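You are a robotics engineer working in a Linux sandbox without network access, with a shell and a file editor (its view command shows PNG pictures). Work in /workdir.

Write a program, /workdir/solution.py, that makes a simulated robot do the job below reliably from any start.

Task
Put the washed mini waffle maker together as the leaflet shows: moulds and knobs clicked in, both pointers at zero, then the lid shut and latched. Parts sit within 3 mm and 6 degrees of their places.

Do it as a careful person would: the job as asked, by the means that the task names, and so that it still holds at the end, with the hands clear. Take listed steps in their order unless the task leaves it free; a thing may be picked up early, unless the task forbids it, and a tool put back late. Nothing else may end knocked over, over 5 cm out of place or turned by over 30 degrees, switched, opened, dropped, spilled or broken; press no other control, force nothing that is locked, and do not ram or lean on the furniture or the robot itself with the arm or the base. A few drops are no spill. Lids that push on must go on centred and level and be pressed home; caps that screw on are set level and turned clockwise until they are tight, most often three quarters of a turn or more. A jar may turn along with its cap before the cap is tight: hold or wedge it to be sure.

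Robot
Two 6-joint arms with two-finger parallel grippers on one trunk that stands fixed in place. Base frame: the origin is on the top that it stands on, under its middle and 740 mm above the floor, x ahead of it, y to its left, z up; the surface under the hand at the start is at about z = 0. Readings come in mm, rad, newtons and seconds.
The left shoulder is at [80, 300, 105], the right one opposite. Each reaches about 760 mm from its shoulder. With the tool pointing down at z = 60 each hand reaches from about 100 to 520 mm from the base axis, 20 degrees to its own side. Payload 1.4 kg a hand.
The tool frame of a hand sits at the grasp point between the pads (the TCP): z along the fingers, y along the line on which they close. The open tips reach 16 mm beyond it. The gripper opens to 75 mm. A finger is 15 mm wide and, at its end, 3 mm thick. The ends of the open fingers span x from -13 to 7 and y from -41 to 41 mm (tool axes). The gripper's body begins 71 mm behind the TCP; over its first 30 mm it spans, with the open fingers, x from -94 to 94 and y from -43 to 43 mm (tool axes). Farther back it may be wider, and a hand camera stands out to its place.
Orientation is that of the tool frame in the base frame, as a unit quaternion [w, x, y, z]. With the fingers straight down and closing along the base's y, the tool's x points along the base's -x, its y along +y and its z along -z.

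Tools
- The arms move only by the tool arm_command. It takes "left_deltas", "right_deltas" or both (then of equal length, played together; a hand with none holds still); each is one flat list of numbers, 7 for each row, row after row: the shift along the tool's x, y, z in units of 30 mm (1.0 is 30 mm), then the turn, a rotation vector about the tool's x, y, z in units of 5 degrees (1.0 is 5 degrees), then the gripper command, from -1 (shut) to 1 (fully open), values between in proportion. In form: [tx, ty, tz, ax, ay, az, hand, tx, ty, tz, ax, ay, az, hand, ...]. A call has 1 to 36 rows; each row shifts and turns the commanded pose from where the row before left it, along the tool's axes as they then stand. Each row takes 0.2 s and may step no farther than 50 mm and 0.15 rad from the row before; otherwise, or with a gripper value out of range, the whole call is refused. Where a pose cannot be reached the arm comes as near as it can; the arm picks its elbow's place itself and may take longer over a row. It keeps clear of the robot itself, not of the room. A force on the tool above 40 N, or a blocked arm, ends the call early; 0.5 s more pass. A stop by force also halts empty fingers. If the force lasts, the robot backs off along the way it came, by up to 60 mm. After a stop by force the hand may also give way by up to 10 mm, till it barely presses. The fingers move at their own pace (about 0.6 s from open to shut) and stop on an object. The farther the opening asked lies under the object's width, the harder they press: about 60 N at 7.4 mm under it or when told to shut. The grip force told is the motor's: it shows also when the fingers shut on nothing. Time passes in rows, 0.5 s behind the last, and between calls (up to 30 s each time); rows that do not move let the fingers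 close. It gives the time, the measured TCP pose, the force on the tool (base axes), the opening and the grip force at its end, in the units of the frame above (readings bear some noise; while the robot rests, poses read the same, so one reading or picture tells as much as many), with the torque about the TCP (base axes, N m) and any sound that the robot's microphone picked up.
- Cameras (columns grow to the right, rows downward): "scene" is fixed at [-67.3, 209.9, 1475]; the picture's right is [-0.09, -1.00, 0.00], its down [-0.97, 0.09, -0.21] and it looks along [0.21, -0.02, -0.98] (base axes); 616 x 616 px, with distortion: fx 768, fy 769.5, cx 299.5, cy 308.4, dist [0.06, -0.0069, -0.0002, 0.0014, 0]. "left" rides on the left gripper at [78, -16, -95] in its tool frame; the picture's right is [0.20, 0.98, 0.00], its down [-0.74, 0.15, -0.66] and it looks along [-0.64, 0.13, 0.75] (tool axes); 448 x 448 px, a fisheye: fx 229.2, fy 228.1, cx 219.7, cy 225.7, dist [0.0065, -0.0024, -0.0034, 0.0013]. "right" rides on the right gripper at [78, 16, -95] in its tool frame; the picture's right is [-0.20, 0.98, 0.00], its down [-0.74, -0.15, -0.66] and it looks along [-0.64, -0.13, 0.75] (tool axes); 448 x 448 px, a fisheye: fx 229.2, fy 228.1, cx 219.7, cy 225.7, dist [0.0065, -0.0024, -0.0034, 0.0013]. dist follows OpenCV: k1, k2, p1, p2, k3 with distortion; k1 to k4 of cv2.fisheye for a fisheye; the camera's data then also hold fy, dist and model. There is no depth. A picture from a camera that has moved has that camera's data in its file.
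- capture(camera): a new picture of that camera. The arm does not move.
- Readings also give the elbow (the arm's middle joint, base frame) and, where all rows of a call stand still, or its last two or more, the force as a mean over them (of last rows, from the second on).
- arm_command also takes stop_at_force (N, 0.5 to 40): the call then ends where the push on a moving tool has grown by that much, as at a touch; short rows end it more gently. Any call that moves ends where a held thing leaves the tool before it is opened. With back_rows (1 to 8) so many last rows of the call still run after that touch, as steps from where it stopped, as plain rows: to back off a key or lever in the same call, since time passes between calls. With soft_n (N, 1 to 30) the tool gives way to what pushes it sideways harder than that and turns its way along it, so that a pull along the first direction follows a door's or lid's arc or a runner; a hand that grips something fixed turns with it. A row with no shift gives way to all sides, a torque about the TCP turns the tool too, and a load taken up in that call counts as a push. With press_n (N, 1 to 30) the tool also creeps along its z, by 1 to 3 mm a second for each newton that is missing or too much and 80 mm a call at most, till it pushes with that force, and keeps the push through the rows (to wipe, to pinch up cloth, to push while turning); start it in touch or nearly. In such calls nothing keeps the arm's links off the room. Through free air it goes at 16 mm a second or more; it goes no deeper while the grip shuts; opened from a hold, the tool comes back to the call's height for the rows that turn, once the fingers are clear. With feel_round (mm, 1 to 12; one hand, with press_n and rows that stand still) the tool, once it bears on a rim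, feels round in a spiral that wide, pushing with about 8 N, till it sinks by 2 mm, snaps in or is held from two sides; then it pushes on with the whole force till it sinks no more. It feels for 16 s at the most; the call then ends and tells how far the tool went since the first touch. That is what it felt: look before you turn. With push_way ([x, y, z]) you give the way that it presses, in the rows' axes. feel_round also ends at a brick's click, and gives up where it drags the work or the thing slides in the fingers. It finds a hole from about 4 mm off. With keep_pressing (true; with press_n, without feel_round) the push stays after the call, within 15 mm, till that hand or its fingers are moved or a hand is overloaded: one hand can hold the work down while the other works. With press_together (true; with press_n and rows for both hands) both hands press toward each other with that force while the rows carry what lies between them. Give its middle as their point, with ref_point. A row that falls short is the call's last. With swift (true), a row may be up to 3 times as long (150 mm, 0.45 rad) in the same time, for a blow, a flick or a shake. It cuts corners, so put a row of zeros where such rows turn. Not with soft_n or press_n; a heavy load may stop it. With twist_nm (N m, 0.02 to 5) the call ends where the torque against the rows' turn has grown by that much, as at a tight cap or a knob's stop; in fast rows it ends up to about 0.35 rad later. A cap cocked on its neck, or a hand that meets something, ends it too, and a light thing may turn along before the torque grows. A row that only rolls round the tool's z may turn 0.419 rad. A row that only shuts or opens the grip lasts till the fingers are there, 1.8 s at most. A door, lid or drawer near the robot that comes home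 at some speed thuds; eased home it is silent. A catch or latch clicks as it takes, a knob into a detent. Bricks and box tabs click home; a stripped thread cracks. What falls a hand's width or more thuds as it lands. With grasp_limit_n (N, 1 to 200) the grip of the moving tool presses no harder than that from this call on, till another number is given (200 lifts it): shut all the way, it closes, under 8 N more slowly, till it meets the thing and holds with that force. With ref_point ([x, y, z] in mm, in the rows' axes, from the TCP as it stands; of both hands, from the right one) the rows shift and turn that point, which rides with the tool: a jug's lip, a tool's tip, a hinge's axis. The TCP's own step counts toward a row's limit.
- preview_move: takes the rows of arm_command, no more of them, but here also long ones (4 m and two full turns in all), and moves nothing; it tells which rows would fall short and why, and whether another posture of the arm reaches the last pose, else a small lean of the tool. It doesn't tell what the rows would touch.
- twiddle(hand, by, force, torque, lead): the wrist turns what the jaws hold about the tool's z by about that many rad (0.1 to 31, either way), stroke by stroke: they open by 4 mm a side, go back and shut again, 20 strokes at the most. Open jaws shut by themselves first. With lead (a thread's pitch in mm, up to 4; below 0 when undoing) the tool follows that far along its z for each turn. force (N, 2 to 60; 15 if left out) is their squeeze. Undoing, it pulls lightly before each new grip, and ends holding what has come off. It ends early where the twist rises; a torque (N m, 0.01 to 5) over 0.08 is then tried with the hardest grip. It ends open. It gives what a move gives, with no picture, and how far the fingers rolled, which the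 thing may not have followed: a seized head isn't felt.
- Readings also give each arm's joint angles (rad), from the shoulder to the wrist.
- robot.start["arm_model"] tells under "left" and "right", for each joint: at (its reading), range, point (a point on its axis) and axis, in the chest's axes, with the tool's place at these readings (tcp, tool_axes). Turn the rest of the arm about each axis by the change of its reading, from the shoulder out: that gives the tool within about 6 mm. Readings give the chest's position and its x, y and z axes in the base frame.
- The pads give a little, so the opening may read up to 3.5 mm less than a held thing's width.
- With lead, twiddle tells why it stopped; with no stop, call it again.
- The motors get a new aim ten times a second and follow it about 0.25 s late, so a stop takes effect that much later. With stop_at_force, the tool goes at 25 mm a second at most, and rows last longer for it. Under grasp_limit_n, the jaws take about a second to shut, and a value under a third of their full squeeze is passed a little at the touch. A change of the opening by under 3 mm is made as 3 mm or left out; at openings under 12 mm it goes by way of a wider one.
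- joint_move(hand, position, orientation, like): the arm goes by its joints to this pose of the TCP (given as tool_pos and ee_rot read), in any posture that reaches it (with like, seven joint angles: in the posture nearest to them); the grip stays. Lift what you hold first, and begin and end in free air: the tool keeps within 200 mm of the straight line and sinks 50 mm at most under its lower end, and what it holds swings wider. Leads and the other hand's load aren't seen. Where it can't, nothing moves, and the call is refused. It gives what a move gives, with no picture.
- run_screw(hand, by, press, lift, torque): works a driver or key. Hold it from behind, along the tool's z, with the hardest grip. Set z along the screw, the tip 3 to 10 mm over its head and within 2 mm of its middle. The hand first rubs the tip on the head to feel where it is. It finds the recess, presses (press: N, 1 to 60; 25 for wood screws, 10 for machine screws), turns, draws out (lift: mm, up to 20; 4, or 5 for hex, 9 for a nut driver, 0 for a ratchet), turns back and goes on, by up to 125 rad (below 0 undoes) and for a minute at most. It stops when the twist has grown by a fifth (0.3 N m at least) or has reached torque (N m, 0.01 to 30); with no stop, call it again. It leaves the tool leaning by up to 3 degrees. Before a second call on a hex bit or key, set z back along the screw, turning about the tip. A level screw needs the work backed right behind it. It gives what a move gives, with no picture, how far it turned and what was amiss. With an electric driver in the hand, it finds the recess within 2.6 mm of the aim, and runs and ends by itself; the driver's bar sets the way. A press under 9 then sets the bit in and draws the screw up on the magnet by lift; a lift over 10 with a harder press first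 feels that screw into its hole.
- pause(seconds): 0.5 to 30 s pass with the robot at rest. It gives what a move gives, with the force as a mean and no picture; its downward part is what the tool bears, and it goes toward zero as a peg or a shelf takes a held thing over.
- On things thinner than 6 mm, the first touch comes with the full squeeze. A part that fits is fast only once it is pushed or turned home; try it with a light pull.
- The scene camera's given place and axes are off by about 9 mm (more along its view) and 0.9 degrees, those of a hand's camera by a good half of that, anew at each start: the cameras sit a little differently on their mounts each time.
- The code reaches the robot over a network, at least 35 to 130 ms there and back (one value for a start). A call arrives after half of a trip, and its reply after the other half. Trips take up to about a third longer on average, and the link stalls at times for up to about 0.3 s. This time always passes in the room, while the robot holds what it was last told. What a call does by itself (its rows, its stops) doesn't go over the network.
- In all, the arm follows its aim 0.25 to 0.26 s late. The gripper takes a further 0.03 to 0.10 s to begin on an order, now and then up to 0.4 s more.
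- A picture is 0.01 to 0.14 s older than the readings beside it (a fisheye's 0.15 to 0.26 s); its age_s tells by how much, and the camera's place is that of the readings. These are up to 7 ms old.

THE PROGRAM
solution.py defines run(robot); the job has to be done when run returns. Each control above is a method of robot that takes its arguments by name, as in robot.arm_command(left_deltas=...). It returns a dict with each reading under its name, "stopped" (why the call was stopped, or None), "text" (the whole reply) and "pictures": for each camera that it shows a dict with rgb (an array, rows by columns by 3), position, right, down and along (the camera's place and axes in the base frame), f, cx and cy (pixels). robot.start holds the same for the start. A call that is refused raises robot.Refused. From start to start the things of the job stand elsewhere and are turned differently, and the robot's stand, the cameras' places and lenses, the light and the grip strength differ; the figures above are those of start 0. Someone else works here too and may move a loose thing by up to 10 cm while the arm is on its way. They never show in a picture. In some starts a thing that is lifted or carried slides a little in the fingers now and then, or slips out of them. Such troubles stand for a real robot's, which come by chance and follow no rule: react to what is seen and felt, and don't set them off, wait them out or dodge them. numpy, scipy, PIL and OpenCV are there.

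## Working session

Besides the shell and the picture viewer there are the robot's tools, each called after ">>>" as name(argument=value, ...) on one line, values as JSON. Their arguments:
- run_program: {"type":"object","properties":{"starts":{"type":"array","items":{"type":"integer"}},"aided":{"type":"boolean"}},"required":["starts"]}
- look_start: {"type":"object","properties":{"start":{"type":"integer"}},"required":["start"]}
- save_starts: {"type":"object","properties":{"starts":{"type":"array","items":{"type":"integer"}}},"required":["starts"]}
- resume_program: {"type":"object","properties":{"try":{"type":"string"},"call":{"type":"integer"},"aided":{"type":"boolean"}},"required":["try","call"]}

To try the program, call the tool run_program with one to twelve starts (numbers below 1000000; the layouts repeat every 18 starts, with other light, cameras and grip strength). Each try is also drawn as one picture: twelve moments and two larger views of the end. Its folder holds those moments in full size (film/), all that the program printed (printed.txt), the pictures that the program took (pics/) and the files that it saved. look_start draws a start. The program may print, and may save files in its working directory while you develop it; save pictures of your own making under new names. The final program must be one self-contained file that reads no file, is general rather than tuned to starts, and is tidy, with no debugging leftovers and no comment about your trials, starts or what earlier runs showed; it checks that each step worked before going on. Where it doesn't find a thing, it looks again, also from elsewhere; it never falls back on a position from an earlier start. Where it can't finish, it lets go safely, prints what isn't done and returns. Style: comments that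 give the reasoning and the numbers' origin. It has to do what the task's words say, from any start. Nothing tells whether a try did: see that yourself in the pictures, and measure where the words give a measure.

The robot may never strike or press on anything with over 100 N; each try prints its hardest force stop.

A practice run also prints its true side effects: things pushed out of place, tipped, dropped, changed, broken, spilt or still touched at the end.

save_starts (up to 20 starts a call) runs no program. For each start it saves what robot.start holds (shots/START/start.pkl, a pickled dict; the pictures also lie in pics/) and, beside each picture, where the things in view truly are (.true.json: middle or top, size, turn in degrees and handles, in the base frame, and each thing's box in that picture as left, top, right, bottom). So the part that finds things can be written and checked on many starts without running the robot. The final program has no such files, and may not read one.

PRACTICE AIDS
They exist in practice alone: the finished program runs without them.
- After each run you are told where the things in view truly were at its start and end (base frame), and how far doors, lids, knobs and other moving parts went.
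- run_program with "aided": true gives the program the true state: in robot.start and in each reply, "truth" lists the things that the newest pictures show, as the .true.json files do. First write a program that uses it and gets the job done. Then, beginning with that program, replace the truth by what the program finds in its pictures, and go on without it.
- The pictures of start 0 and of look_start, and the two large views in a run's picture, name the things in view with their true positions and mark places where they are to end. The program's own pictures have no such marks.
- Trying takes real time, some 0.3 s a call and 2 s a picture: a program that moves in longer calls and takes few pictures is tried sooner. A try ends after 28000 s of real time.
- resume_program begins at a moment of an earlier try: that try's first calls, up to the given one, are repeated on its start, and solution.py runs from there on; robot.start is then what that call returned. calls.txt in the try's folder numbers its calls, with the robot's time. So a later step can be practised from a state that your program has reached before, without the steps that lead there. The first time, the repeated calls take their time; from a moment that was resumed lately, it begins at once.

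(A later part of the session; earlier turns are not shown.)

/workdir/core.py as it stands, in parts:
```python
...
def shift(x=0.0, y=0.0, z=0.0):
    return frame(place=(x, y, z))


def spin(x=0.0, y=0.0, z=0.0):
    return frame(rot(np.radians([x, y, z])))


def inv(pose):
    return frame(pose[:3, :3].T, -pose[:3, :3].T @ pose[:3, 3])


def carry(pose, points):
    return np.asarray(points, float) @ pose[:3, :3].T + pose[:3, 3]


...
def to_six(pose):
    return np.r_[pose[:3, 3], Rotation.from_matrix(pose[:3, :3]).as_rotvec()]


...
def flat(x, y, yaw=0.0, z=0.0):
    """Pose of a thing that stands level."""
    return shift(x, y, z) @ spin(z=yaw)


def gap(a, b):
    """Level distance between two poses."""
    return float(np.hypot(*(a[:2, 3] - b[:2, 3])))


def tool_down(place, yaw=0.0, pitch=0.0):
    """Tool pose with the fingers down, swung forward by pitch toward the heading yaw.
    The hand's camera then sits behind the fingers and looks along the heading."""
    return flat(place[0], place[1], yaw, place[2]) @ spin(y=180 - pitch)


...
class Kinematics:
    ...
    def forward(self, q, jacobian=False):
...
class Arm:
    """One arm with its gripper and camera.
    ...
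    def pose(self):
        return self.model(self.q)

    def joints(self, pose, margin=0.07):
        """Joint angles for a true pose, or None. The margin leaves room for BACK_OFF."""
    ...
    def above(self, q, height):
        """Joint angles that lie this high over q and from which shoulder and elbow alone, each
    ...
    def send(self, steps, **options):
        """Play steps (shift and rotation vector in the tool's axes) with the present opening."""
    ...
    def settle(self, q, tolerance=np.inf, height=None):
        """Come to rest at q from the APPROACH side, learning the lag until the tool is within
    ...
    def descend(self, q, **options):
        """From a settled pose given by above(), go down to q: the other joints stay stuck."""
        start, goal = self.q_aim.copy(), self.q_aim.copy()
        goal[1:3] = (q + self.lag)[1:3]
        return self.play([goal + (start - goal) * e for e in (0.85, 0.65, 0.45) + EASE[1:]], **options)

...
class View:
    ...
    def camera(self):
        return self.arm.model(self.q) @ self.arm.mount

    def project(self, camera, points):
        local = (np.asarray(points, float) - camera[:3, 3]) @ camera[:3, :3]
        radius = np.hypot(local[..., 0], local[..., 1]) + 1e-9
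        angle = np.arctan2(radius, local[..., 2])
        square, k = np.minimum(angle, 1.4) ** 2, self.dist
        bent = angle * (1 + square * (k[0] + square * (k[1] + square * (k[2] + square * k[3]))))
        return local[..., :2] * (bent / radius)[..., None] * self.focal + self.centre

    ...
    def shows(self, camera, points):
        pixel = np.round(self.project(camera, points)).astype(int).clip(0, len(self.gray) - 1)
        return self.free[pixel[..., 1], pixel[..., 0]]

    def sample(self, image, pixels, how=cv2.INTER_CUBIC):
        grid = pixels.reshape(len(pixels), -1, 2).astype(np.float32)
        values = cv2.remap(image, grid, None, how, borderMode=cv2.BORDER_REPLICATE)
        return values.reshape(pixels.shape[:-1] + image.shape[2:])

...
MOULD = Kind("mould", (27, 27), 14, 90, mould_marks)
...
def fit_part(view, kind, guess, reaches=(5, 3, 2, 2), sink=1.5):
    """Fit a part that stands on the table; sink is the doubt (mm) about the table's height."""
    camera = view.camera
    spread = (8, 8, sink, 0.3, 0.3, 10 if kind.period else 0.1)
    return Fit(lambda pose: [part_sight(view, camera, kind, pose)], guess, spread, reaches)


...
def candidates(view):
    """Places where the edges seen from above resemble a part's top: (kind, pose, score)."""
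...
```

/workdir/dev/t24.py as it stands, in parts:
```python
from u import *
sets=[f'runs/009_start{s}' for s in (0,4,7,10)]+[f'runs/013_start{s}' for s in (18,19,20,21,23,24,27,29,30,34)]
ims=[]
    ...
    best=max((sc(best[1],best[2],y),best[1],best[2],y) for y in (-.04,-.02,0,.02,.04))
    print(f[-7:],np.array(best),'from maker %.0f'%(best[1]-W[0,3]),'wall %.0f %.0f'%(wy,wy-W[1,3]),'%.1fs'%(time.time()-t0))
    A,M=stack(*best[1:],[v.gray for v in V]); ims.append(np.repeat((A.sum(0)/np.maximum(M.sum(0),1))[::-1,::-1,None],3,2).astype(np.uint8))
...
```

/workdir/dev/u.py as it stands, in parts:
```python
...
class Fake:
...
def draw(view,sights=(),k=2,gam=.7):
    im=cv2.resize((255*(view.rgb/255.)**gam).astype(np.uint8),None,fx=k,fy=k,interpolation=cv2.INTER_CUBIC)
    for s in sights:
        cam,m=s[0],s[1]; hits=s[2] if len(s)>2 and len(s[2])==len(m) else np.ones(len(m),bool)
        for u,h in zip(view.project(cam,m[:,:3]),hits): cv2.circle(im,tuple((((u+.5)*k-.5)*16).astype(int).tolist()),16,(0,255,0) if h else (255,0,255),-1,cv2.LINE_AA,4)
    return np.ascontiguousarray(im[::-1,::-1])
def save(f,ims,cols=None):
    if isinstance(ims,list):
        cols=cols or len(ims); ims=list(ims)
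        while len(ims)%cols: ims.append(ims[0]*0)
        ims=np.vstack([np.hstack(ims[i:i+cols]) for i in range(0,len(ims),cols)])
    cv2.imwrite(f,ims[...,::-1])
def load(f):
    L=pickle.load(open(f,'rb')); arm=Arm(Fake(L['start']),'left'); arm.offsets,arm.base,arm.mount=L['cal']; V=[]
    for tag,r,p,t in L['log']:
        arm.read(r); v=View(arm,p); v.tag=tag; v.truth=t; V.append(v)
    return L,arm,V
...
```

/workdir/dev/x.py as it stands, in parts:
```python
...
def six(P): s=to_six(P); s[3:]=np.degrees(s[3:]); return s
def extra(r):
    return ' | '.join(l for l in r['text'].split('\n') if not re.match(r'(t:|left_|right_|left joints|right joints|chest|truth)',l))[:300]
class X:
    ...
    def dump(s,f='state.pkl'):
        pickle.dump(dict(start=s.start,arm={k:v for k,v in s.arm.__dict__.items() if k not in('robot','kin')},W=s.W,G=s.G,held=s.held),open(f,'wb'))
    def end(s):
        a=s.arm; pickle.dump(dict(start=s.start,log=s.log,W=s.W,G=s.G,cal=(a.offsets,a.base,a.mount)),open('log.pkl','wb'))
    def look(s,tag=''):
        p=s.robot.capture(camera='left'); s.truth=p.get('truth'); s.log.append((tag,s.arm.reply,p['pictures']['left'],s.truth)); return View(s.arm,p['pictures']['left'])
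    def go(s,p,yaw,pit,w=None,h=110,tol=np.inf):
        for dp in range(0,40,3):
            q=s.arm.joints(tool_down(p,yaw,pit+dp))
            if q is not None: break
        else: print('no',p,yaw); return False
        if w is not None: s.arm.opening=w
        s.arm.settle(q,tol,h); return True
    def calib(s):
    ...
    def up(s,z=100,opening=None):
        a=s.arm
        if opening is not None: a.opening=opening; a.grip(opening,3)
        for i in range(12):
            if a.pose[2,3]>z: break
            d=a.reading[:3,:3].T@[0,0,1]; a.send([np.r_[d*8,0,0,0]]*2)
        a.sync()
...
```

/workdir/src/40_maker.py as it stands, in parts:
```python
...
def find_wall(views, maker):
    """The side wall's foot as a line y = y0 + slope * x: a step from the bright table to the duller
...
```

View /workdir/v/l0.png

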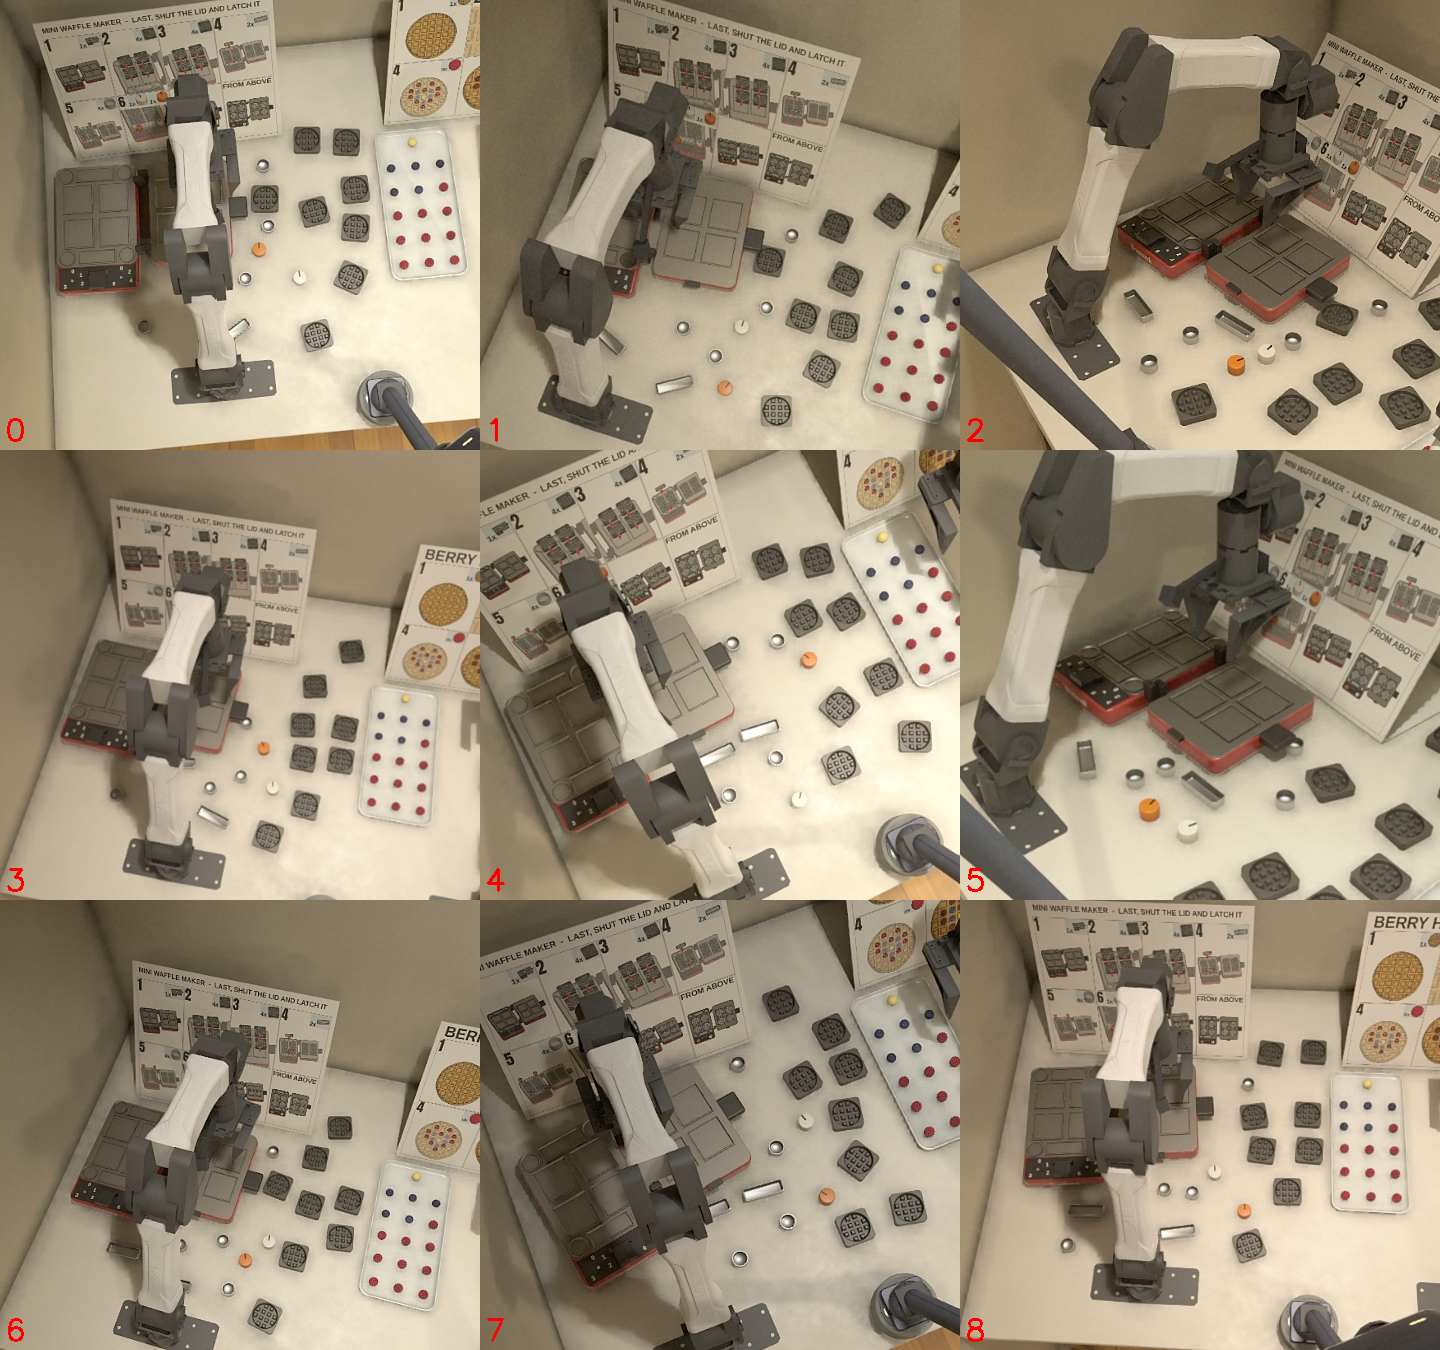

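View /workdir/v/l1.png

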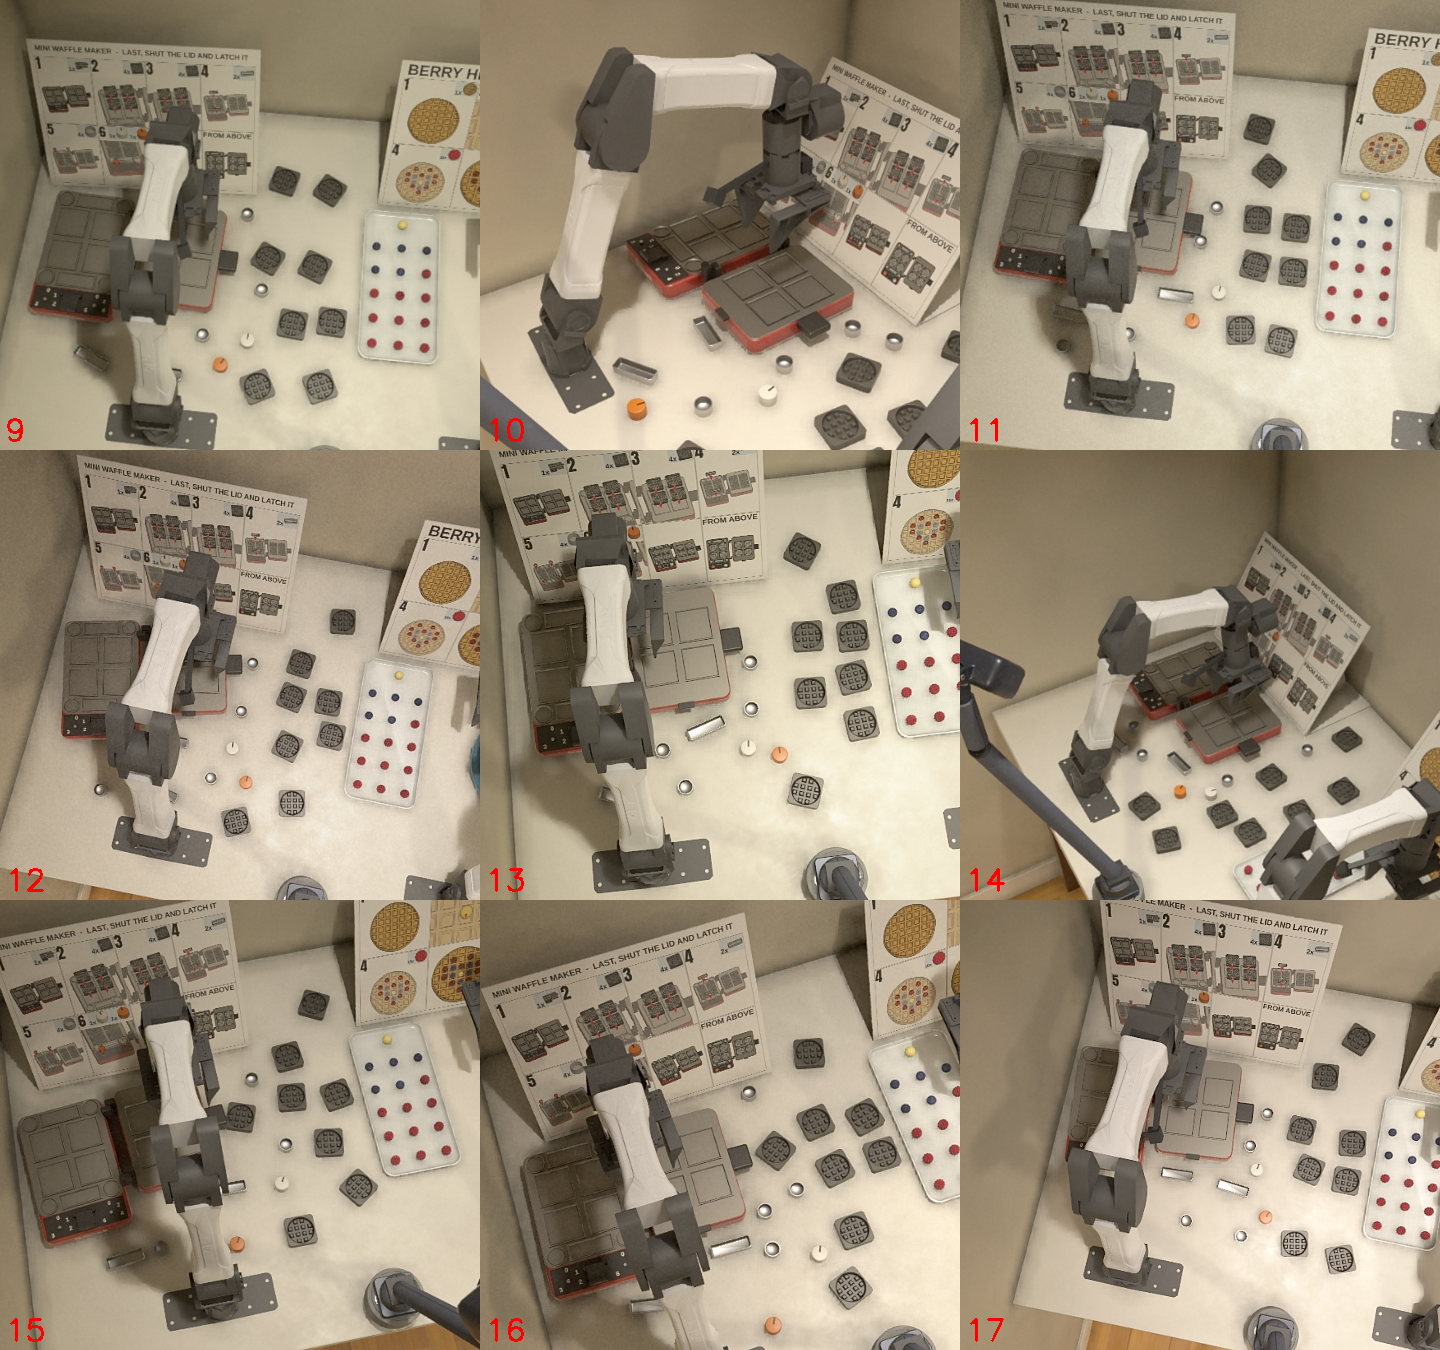

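```bash
cd /workdir; cat > dev/t25.py <<'E'
from u import *
import json
st=pickle.load(open('shots/0/start.pkl','rb')); arm=Arm(Fake(st),'left')
print(arm.kin.limits.T, arm.kin.axes)
t0=time.time()
for r in (560,600,640,670,700,730):
    out=[]
    for roll in (0,30,60,90,110):
        for tilt in range(0,80,2):
            az=-30; p=arm.foot+r*np.array([np.cos(np.radians(az)),np.sin(np.radians(az))])
            T=tool_down((*p,10),az,tilt)@spin(z=roll)@shift(-2,0,-16)
            q=arm.joints(T,.07)
            if q is not None: out.append((roll,tilt,round(carry(T,(85,-16,-95))[2]-17))); break
    print(r,out)
print(time.time()-t0)
for s in range(18):
    T={}
    for f in glob.glob(f'shots/{s}/pics/*.true.json'):
        for t in json.load(open(f))['things']: T[(t['name'],tuple(t['centre']))]=t
    far=[(int(t['centre'][0]),int(t['centre'][1]),int(np.hypot(*(t['centre'][:2]-arm.foot)))) for t in T.values() if t['name']=='mini mould' and np.hypot(*(t['centre'][:2]-arm.foot))>540]
    oth=[(t['name'],t['centre'],t['size']) for t in T.values() if t['name'] not in('mini mould','corner cup','drip trough','heat knob','timer knob','mini waffle maker') and 'lid' not in t['name']]
    print(s,far,oth)
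E
cd dev; cd ..; python dev/t25.py
```

```text
[[-2.58 -1.54  0.42 -1.54  0.03 -2.06]
 [ 3.02  2.06  3.05  1.54  3.11  2.06]] [[ 0.    0.   -1.  ]
 [ 0.01  1.    0.  ]
 [ 0.01  1.    0.  ]
 [ 0.01  1.    0.  ]
 [ 1.   -0.01 -0.  ]
 [ 0.    0.02  1.  ]]
560 [(0, 22, 65), (30, 22, 66), (60, 18, 81), (90, 14, 97), (110, 10, 105)]
600 [(0, 32, 43), (30, 30, 49), (60, 26, 68), (90, 22, 90), (110, 18, 103)]
640 [(0, 40, 25), (30, 38, 31), (60, 36, 50), (90, 30, 81), (110, 26, 99)]
670 [(0, 46, 10), (30, 46, 13), (60, 42, 38), (90, 38, 71), (110, 34, 92)]
700 [(0, 54, -9), (30, 52, -2), (60, 50, 22), (90, 44, 62), (110, 42, 84)]
730 [(0, 62, -28), (30, 62, -25), (60, 58, 5), (90, 54, 45), (110, 50, 75)]
4.054821491241455
0 [(520, 10, 543)] []
1 [(527, -16, 563), (591, -110, 670)] []
2 [(567, 3, 587)] []
3 [(606, 11, 617)] []
4 [(553, -19, 587), (518, -97, 606)] []
5 [(607, 3, 622), (529, -82, 605)] []
6 [(584, 63, 575)] []
7 [(576, -35, 615), (491, -96, 585)] []
8 [(572, 82, 556), (580, -10, 605)] []
9 [(582, 121, 551), (569, 28, 577)] []
10 [(576, -5, 599), (583, -114, 667)] []
11 [(625, 100, 599)] []
12 [(602, 18, 611)] []
13 [(592, -29, 625), (495, -90, 584)] []
14 [(633, 125, 599), (539, 4, 563)] []
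15 [(612, 3, 626)] []
16 [(562, -50, 612)] []
17 [(546, -13, 578), (642, -68, 688)] []
```

```bash
cd /workdir; cat > solution.py <<'E'
import sys; sys.path.insert(0,'/workdir/dev')
from x import *
def run(robot):
    x=X(robot); arm=x.arm; x.calib()
    pol=lambda r,az,z: np.r_[arm.foot+r*np.array([np.cos(np.radians(az)),np.sin(np.radians(az))]),z]
    for r,az,d,z in [(510,-50,15,160),(490,-32,-20,160),(470,-45,45,160)]:
        x.go(pol(r,az,z),az+d,0,0,h=140); x.look('survey')
    x.dump('s0.pkl')
    # own base
    for roll,pit,tilt in [(0,0,0),(90,0,0),(-90,0,0),(90,0,-15),(110,15,0),(60,-20,0)]:
        out=[]
        for r in (160,140,120,100,85):
            T=tool_down(pol(r,-15,20),-15,tilt)@spin(z=-roll)@spin(y=-pit); q=arm.joints(T,.03)
            if q is None: out.append('-'); continue
            A=arm.aim; s6=to_six(inv(A)@arm.kin.forward(q))
            t=robot.preview_move(left_deltas=[*(s6[:3]/30),*(np.degrees(s6[3:])/5),-1.])['text']; out.append(t[:110])
        print(roll,pit,tilt,[o[:12] for o in out],max(out,key=len))
    t=max([t for t in x.start['truth'] if t['name']=='mini mould'],key=lambda t:np.hypot(*(t['centre'][:2]-arm.foot)))
    P=x.G@flat(*t['centre'][:2],t['yaw']+90); az=np.degrees(np.arctan2(*(P[:2,3]-arm.foot)[::-1]))
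    def tip(p,tilt,roll): return tool_down(p,az,tilt)@spin(z=roll)@shift(-2,0,-16)
    roll=45
    for tilt in range(0,60,2):
        if arm.joints(tip((*P[:2,3],10),tilt,roll),.12) is not None: break
    arm.opening=0
    q=arm.joints(tip((*P[:2,3],14),tilt,roll)); arm.settle(arm.above(q,50),height=120); v=x.look('hover')
    c=[(sc,Q) for k,Q,sc in candidates(v) if k is MOULD and gap(P,Q)<40]; ft=fit_part(v,MOULD,max(c,key=lambda a:a[0])[1],sink=3); print(tilt,'fit',six(ft.pose),ft.share,t['centre'])
    P=ft.pose; q=arm.joints(tip((*P[:2,3],14),tilt,roll)); arm.settle(arm.above(q,15),1); x.look('near'); arm.descend(q)
    T=lambda:carry(arm.pose,(2,0,16))-P[:3,3]
    down=lambda:(arm.pose[:3,:3].T@[0,0,-1]).tolist()
    print('at',T(),arm.force)
    r=arm.send(np.zeros((6,6)),press_n=3,push_way=down()); print('pressed',T(),arm.force,extra(r)); x.look('pressed')
    d=np.r_[-np.cos(np.radians(az)),-np.sin(np.radians(az)),0]
    for i in range(3):
        r=arm.send([np.r_[arm.pose[:3,:3].T@d*5,0,0,0]]*4,press_n=3,push_way=down()); x.look('drag'); print('drag',T(),arm.force,extra(r),[(u['centre'],u['yaw'],u['tilt']) for u in x.truth if u['name']=='mini mould' and np.hypot(*np.subtract(u['centre'],t['centre'])[:2])<62])
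    x.up(60); x.look('after')
    x.end()
E
```

```text
(no output)
```

>>> run_program(starts=[15,17], aided=true)

```text
start 15: the program crashed; ended at 72 s after 59 calls; force stops 0; side effects: none; picture: runs/025_start15/film.png
truly, at the start (base frame, mm): mini waffle maker middle [352.0, 510.0, 28.0], turned -84.0 degrees; drip trough middle [168.0, 452.0, 8.0], turned -83.0 degrees; drip trough middle [263.0, 247.0, 8.0], turned -92.0 degrees; corner cup middle [175.0, 386.0, 8.0], turned -84.0 degrees; corner cup middle [326.0, 122.0, 8.0], turned -110.0 degrees; corner cup middle [473.0, 158.0, 8.0], turned -74.0 degrees; mini mould middle [156.0, 132.0, 7.0], turned -91.0 degrees; mini mould middle [216.0, 8.0, 7.0], turned -55.0 degrees; mini mould middle [400.0, 195.0, 7.0], turned -110.0 degrees; mini mould middle [315.0, 41.0, 7.0], turned -99.0 degrees; mini mould middle [421.0, 90.0, 7.0], turned -96.0 degrees; mini mould middle [409.0, 3.0, 7.0], turned -81.0 degrees; mini mould middle [509.0, 79.0, 7.0], turned -85.0 degrees; mini mould middle [612.0, 3.0, 7.0], turned -119.0 degrees; heat knob middle [154.0, 250.0, 9.0], turned -119.0 degrees; timer knob middle [251.0, 146.0, 9.0], turned -119.0 degrees
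truly, at the end (base frame, mm): mini waffle maker middle [352.0, 510.0, 28.0], turned -84.0 degrees; drip trough middle [168.0, 452.0, 8.0], turned -83.0 degrees; drip trough middle [263.0, 247.0, 8.0], turned -92.0 degrees; corner cup middle [175.0, 386.0, 8.0], turned -84.0 degrees; corner cup middle [162.0, 310.0, 8.0], turned -57.0 degrees; corner cup middle [473.0, 158.0, 8.0], turned -74.0 degrees; mini mould middle [156.0, 132.0, 7.0], turned -91.0 degrees; mini mould middle [216.0, 8.0, 7.0], turned -55.0 degrees; mini mould middle [400.0, 195.0, 7.0], turned -110.0 degrees; mini mould middle [315.0, 41.0, 7.0], turned -99.0 degrees; mini mould middle [421.0, 90.0, 7.0], turned -96.0 degrees; mini mould middle [409.0, 3.0, 7.0], turned -81.0 degrees; mini mould middle [509.0, 79.0, 7.0], turned -85.0 degrees; mini mould middle [612.0, 3.0, 7.0], turned -119.0 degrees; timer knob middle [251.0, 146.0, 9.0], turned -119.0 degrees; big waffle middle [358.0, -410.0, 19.0], turned -90.0 degrees
0 0 0 ['left hand wo', 'left hand wo', 'left hand wo', 'left hand wo', 'left hand wo'] left hand would fall short: row 1 (row 1: the arm would meet the robot's body; short by 15.0 mm and 0.017 rad;
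90 0 0 ['every row is', 'every row is', 'left hand wo', 'left hand wo', 'left hand wo'] left hand would fall short: row 1 (row 1: the arm would meet the robot's body; short by 5.0 mm and 0.017 rad; 
-90 0 0 ['every row is', 'every row is', 'every row is', 'left hand wo', 'left hand wo'] left hand would fall short: row 1 (row 1: the arm would meet the robot's body; short by 20.0 mm and 0.087 rad;
90 0 -15 ['every row is', 'every row is', 'every row is', 'every row is', 'left hand wo'] left hand would fall short: row 1 (row 1: the arm would meet the robot's body; short by 21.0 mm and 0.07 rad; 
110 15 0 ['every row is', 'every row is', 'every row is', 'left hand wo', 'left hand wo'] left hand would fall short: row 1 (row 1: the arm would meet the robot's body; short by 30.0 mm and 0.122 rad;
60 -20 0 ['every row is', 'every row is', 'every row is', 'every row is', 'left hand wo'] left hand would fall short: row 1 (row 1: the arm would meet the robot's body; short by 9.0 mm and 0.017 rad; 
38 fit [632.   -4.    3.4  -0.2  -0.1  60.6] 0.6727272727272727 [612.0, 3.0, 7.0]
Traceback (most recent call last):
  File "solution.py", line 27, in run
    P=ft.pose; q=arm.joints(tip((*P[:2,3],14),tilt,roll)); arm.settle(arm.above(q,15),1); x.look('near'); arm.descend(q)
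                                                                      ~~~~~~~~~^^^^^^
  File "/workdir/core.py", line 179, in above
    pose, jacobian = self.kin.forward(q + self.offsets, True)
                                      ~~^~~~~~~~~~~~~~
TypeError: unsupported operand type(s) for +: 'NoneType' and 'float'

start 17: the program ran to its end; ended at 98 s after 82 calls; force stops 0; side effects: none; picture: runs/025_start17/film.png
truly, at the start (base frame, mm): mini waffle maker middle [381.0, 409.0, 28.0], turned -85.0 degrees; drip trough middle [275.0, 254.0, 8.0], turned -87.0 degrees; drip trough middle [270.0, 133.0, 8.0], turned -96.0 degrees; corner cup middle [183.0, 214.0, 8.0], turned -122.0 degrees; corner cup middle [175.0, 96.0, 8.0], turned -98.0 degrees; corner cup middle [440.0, 93.0, 8.0], turned -122.0 degrees; corner cup middle [365.0, 115.0, 8.0], turned -100.0 degrees; mini mould middle [182.0, -14.0, 7.0], turned -79.0 degrees; mini mould middle [170.0, -112.0, 7.0], turned -68.0 degrees; mini mould middle [341.0, -16.0, 7.0], turned -102.0 degrees; mini mould middle [333.0, -96.0, 7.0], turned -90.0 degrees; mini mould middle [421.0, 15.0, 7.0], turned -93.0 degrees; mini mould middle [414.0, -95.0, 7.0], turned -83.0 degrees; mini mould middle [546.0, -13.0, 7.0], turned -85.0 degrees; mini mould middle [642.0, -68.0, 7.0], turned -112.0 degrees; heat knob middle [224.0, 55.0, 9.0], turned -111.0 degrees
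truly, at the end (base frame, mm): mini waffle maker middle [381.0, 409.0, 28.0], turned -85.0 degrees; drip trough middle [275.0, 254.0, 8.0], turned -87.0 degrees; drip trough middle [270.0, 133.0, 8.0], turned -96.0 degrees; corner cup middle [175.0, 96.0, 8.0], turned -98.0 degrees; corner cup middle [440.0, 93.0, 8.0], turned -122.0 degrees; mini mould middle [182.0, -14.0, 7.0], turned -79.0 degrees; mini mould middle [170.0, -112.0, 7.0], turned -68.0 degrees; mini mould middle [341.0, -16.0, 7.0], turned -102.0 degrees; mini mould middle [333.0, -96.0, 7.0], turned -90.0 degrees; mini mould middle [421.0, 15.0, 7.0], turned -93.0 degrees; mini mould middle [414.0, -95.0, 7.0], turned -83.0 degrees; mini mould middle [521.0, 2.0, 7.0], turned -85.0 degrees; mini mould middle [642.0, -67.0, 7.0], turned -112.0 degrees; heat knob middle [224.0, 55.0, 9.0], turned -111.0 degrees; timer knob middle [317.0, 92.0, 9.0], turned -101.0 degrees; raspberry middle [403.0, -270.0, 14.0], turned 63.0 degrees
0 0 0 ['left hand wo', 'left hand wo', 'left hand wo', 'left hand wo', 'left hand wo'] left hand would fall short: row 1 (row 1: the arm would meet the robot's body; short by 10.0 mm and 0.017 rad;
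90 0 0 ['every row is', 'every row is', 'left hand wo', 'left hand wo', 'left hand wo'] left hand would fall short: row 1 (row 1: the arm would meet the robot's body; short by 5.0 mm and 0.017 rad; 
-90 0 0 ['every row is', 'every row is', 'every row is', 'left hand wo', 'left hand wo'] left hand would fall short: row 1 (row 1: the arm would meet the robot's body; short by 25.0 mm and 0.122 rad;
90 0 -15 ['every row is', 'every row is', 'every row is', 'left hand wo', 'left hand wo'] left hand would fall short: row 1 (row 1: the arm would meet the robot's body; short by 4.0 mm and 0.017 rad; 
110 15 0 ['every row is', 'every row is', 'left hand wo', 'left hand wo', 'left hand wo'] left hand would fall short: row 1 (row 1: the arm would meet the robot's body; short by 7.0 mm and 0.035 rad; 
60 -20 0 ['every row is', 'every row is', 'every row is', 'every row is', 'left hand wo'] left hand would fall short: row 1 (row 1: the arm would meet the robot's body; short by 20.0 mm and 0.052 rad;
54 fit [640.3 -51.   -0.9   0.    0.   50.6] 0.25862068965517243 [642.0, -68.0, 7.0]
at [ 1.9 -1.2 21.3] [-8.1  6.6  1.3]
pressed [ 5.9 -4.  21. ] [-1.7  2.3  3.1] 
drag [ 3.8 -2.3 21. ] [ 7.3 -4.   2.9]  [([642.0, -67.0, 7.0], -112.0, 0)]
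drag [-20.    5.5   9. ] [ 9.1 -5.5  4.2]  [([642.0, -67.0, 7.0], -112.0, 0)]
drag [-36.1  13.    9.7] [ 9.4 -6.1  4.2]  [([642.0, -67.0, 7.0], -112.0, 0)]
```

```bash
cd /workdir; cat > dev/t26.py <<'E'
from u import *
L,arm,V=load('runs/025_start17/log.pkl'); print([v.tag for v in V])
save('v/a.png',[draw(v,k=1) for v in V[-10:-1]],3)
E
python dev/t26.py
```

```text
['survey', 'survey', 'survey', 'survey', 'maker', 'maker', 'maker', 'maker', 'maker', 'maker', 'survey', 'survey', 'survey', 'hover', 'near', 'pressed', 'drag', 'drag', 'drag', 'after']
```

View /workdir/v/a.png

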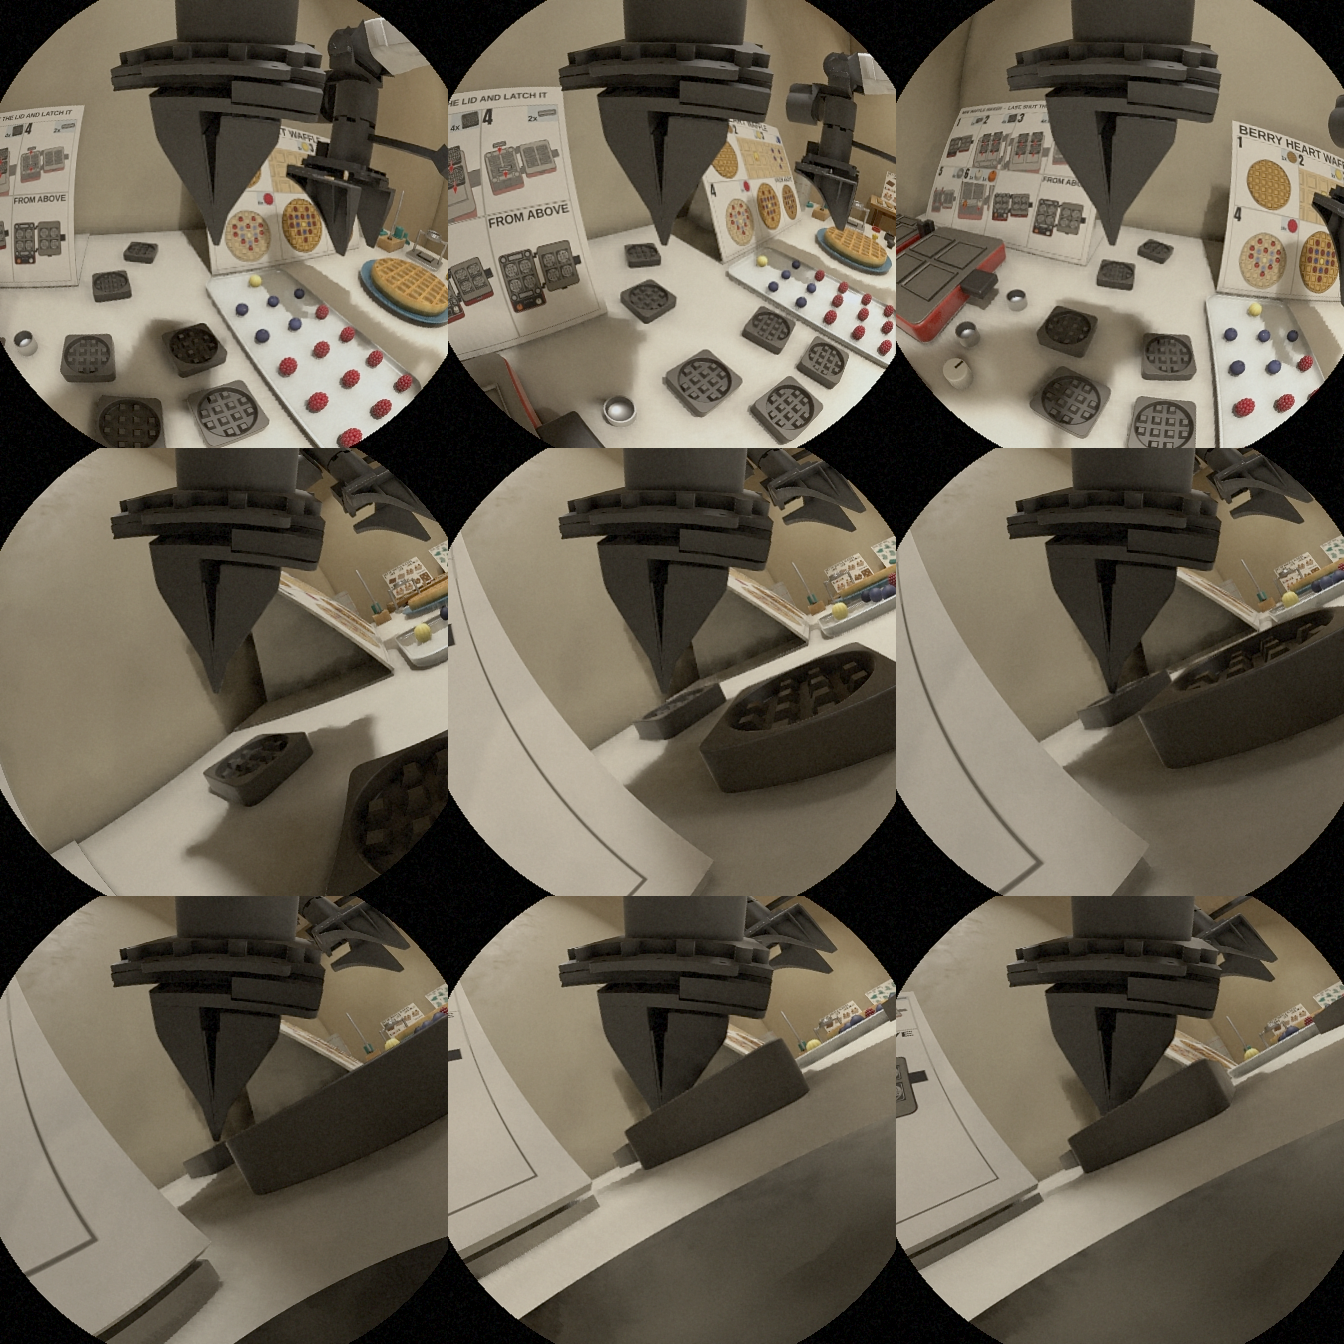

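```bash
cd /workdir; cat > dev/t27.py <<'E'
from u import *
sets=[f'runs/009_start{s}' for s in (0,4,7,10)]+[f'runs/013_start{s}' for s in (18,19,20,21,23,24,27,29,30,34)]+['runs/025_start17']
ims=[]
for f in sets:
    L,arm,V=load(f+'/log.pkl'); W=L['W']; V=[v for v in V if v.tag in('survey','maker')]; _,wy,_=find_wall(V,W); t0=time.time()
    V=[v for v in V if v.camera[0,2]>.2]
    ink=[]
    for v in V:
        g=np.log(v.gray+10); ink.append(np.clip(cv2.GaussianBlur(g,(0,0),1.5)-cv2.GaussianBlur(g,(0,0),6),-.2,.2))
    def stack(x0,lean,ys,imgs):
        ss=np.arange(0,330,3.); Y,S=np.meshgrid(ys,ss)
        P=np.stack([x0+S*np.sin(np.radians(lean)),Y,S*np.cos(np.radians(lean))],-1)
        A=[];M=[]
        for v,im in zip(V,imgs):
            c=v.camera
            m=v.shows(c,P)&(np.linalg.norm(P-c[:3,3],axis=2)<420); M.append(m); A.append(v.sample(im,v.project(c,P),cv2.INTER_LINEAR)*m)
        return np.array(A),np.array(M)
    def sc(x0,lean,ys):
        A,M=stack(x0,lean,ys,ink); n=M.sum(0)
        return ((A.sum(0)**2-(A**2).sum(0))/np.maximum(n-1,1)).sum()/(((A**2).sum(0)*(n>1)).sum()+1e-6)
    out=[]
    for ys in (np.arange(wy-500,wy,3.),np.arange(wy-900,wy-650,3.)):
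        best=max((sc(x,25,ys),x,25) for x in np.arange(480,660,8))
        for it in range(3): best=max((sc(best[1]+dx,best[2]+dl,ys),best[1]+dx,best[2]+dl) for dx in (-3,0,3) for dl in (-1.5,0,1.5))
        out.append(best)
    print(f[-7:],np.array(out).ravel(),'maker',W[:2,3],'wall %.0f'%wy)
    A,M=stack(*out[0][1:],np.arange(-330,330,3.),[v.gray for v in V]); ims.append(np.repeat((A.sum(0)/np.maximum(M.sum(0),1))[::-1,::-1,None],3,2).astype(np.uint8))
save('v/a.png',[cv2.resize(i,(440,220)) for i in ims],3)
E
python dev/t27.py
```

```text
_start0 [  0.74 535.    28.     0.7  536.    26.5 ] maker [396.73 514.44] wall 621
_start4 [  0.77 546.    28.     0.54 544.    26.5 ] maker [408.39 426.32] wall 530
_start7 [  0.76 522.    28.     0.72 530.    28.  ] maker [360.78 404.87] wall 531
start10 [  0.78 554.    28.     0.47 549.    25.  ] maker [399.98 421.64] wall 526
start18 [  0.71 535.    28.     0.59 530.    29.5 ] maker [397.71 516.75] wall 626
start19 [  0.82 554.    28.     0.97 630.    26.5 ] maker [389.81 353.65] wall 529
start20 [  0.82 551.    28.     0.87 603.    23.5 ] maker [378.83 410.32] wall 529
start21 [  0.81 543.    28.     0.57 533.    25.  ] maker [402.64 512.29] wall 623
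start23 [  0.78 530.    28.     0.91 627.    23.5 ] maker [373.77 367.41] wall 526
start24 [  0.72 535.    28.     0.48 560.    22.  ] maker [392.45 501.88] wall 634
start27 [  0.67 535.    28.     0.55 544.    26.5 ] maker [392.97 489.01] wall 621
start29 [  0.71 559.    28.     0.68 554.    29.5 ] maker [418.07 486.31] wall 633
start30 [  0.83 549.    28.     0.6  546.    29.5 ] maker [389.11 504.39] wall 629
start34 [  0.78 551.    28.     0.99 624.    25.  ] maker [412.59 411.38] wall 520
start17 [  0.79 573.    28.     0.93 641.    20.5 ] maker [421.09 417.68] wall 525
```

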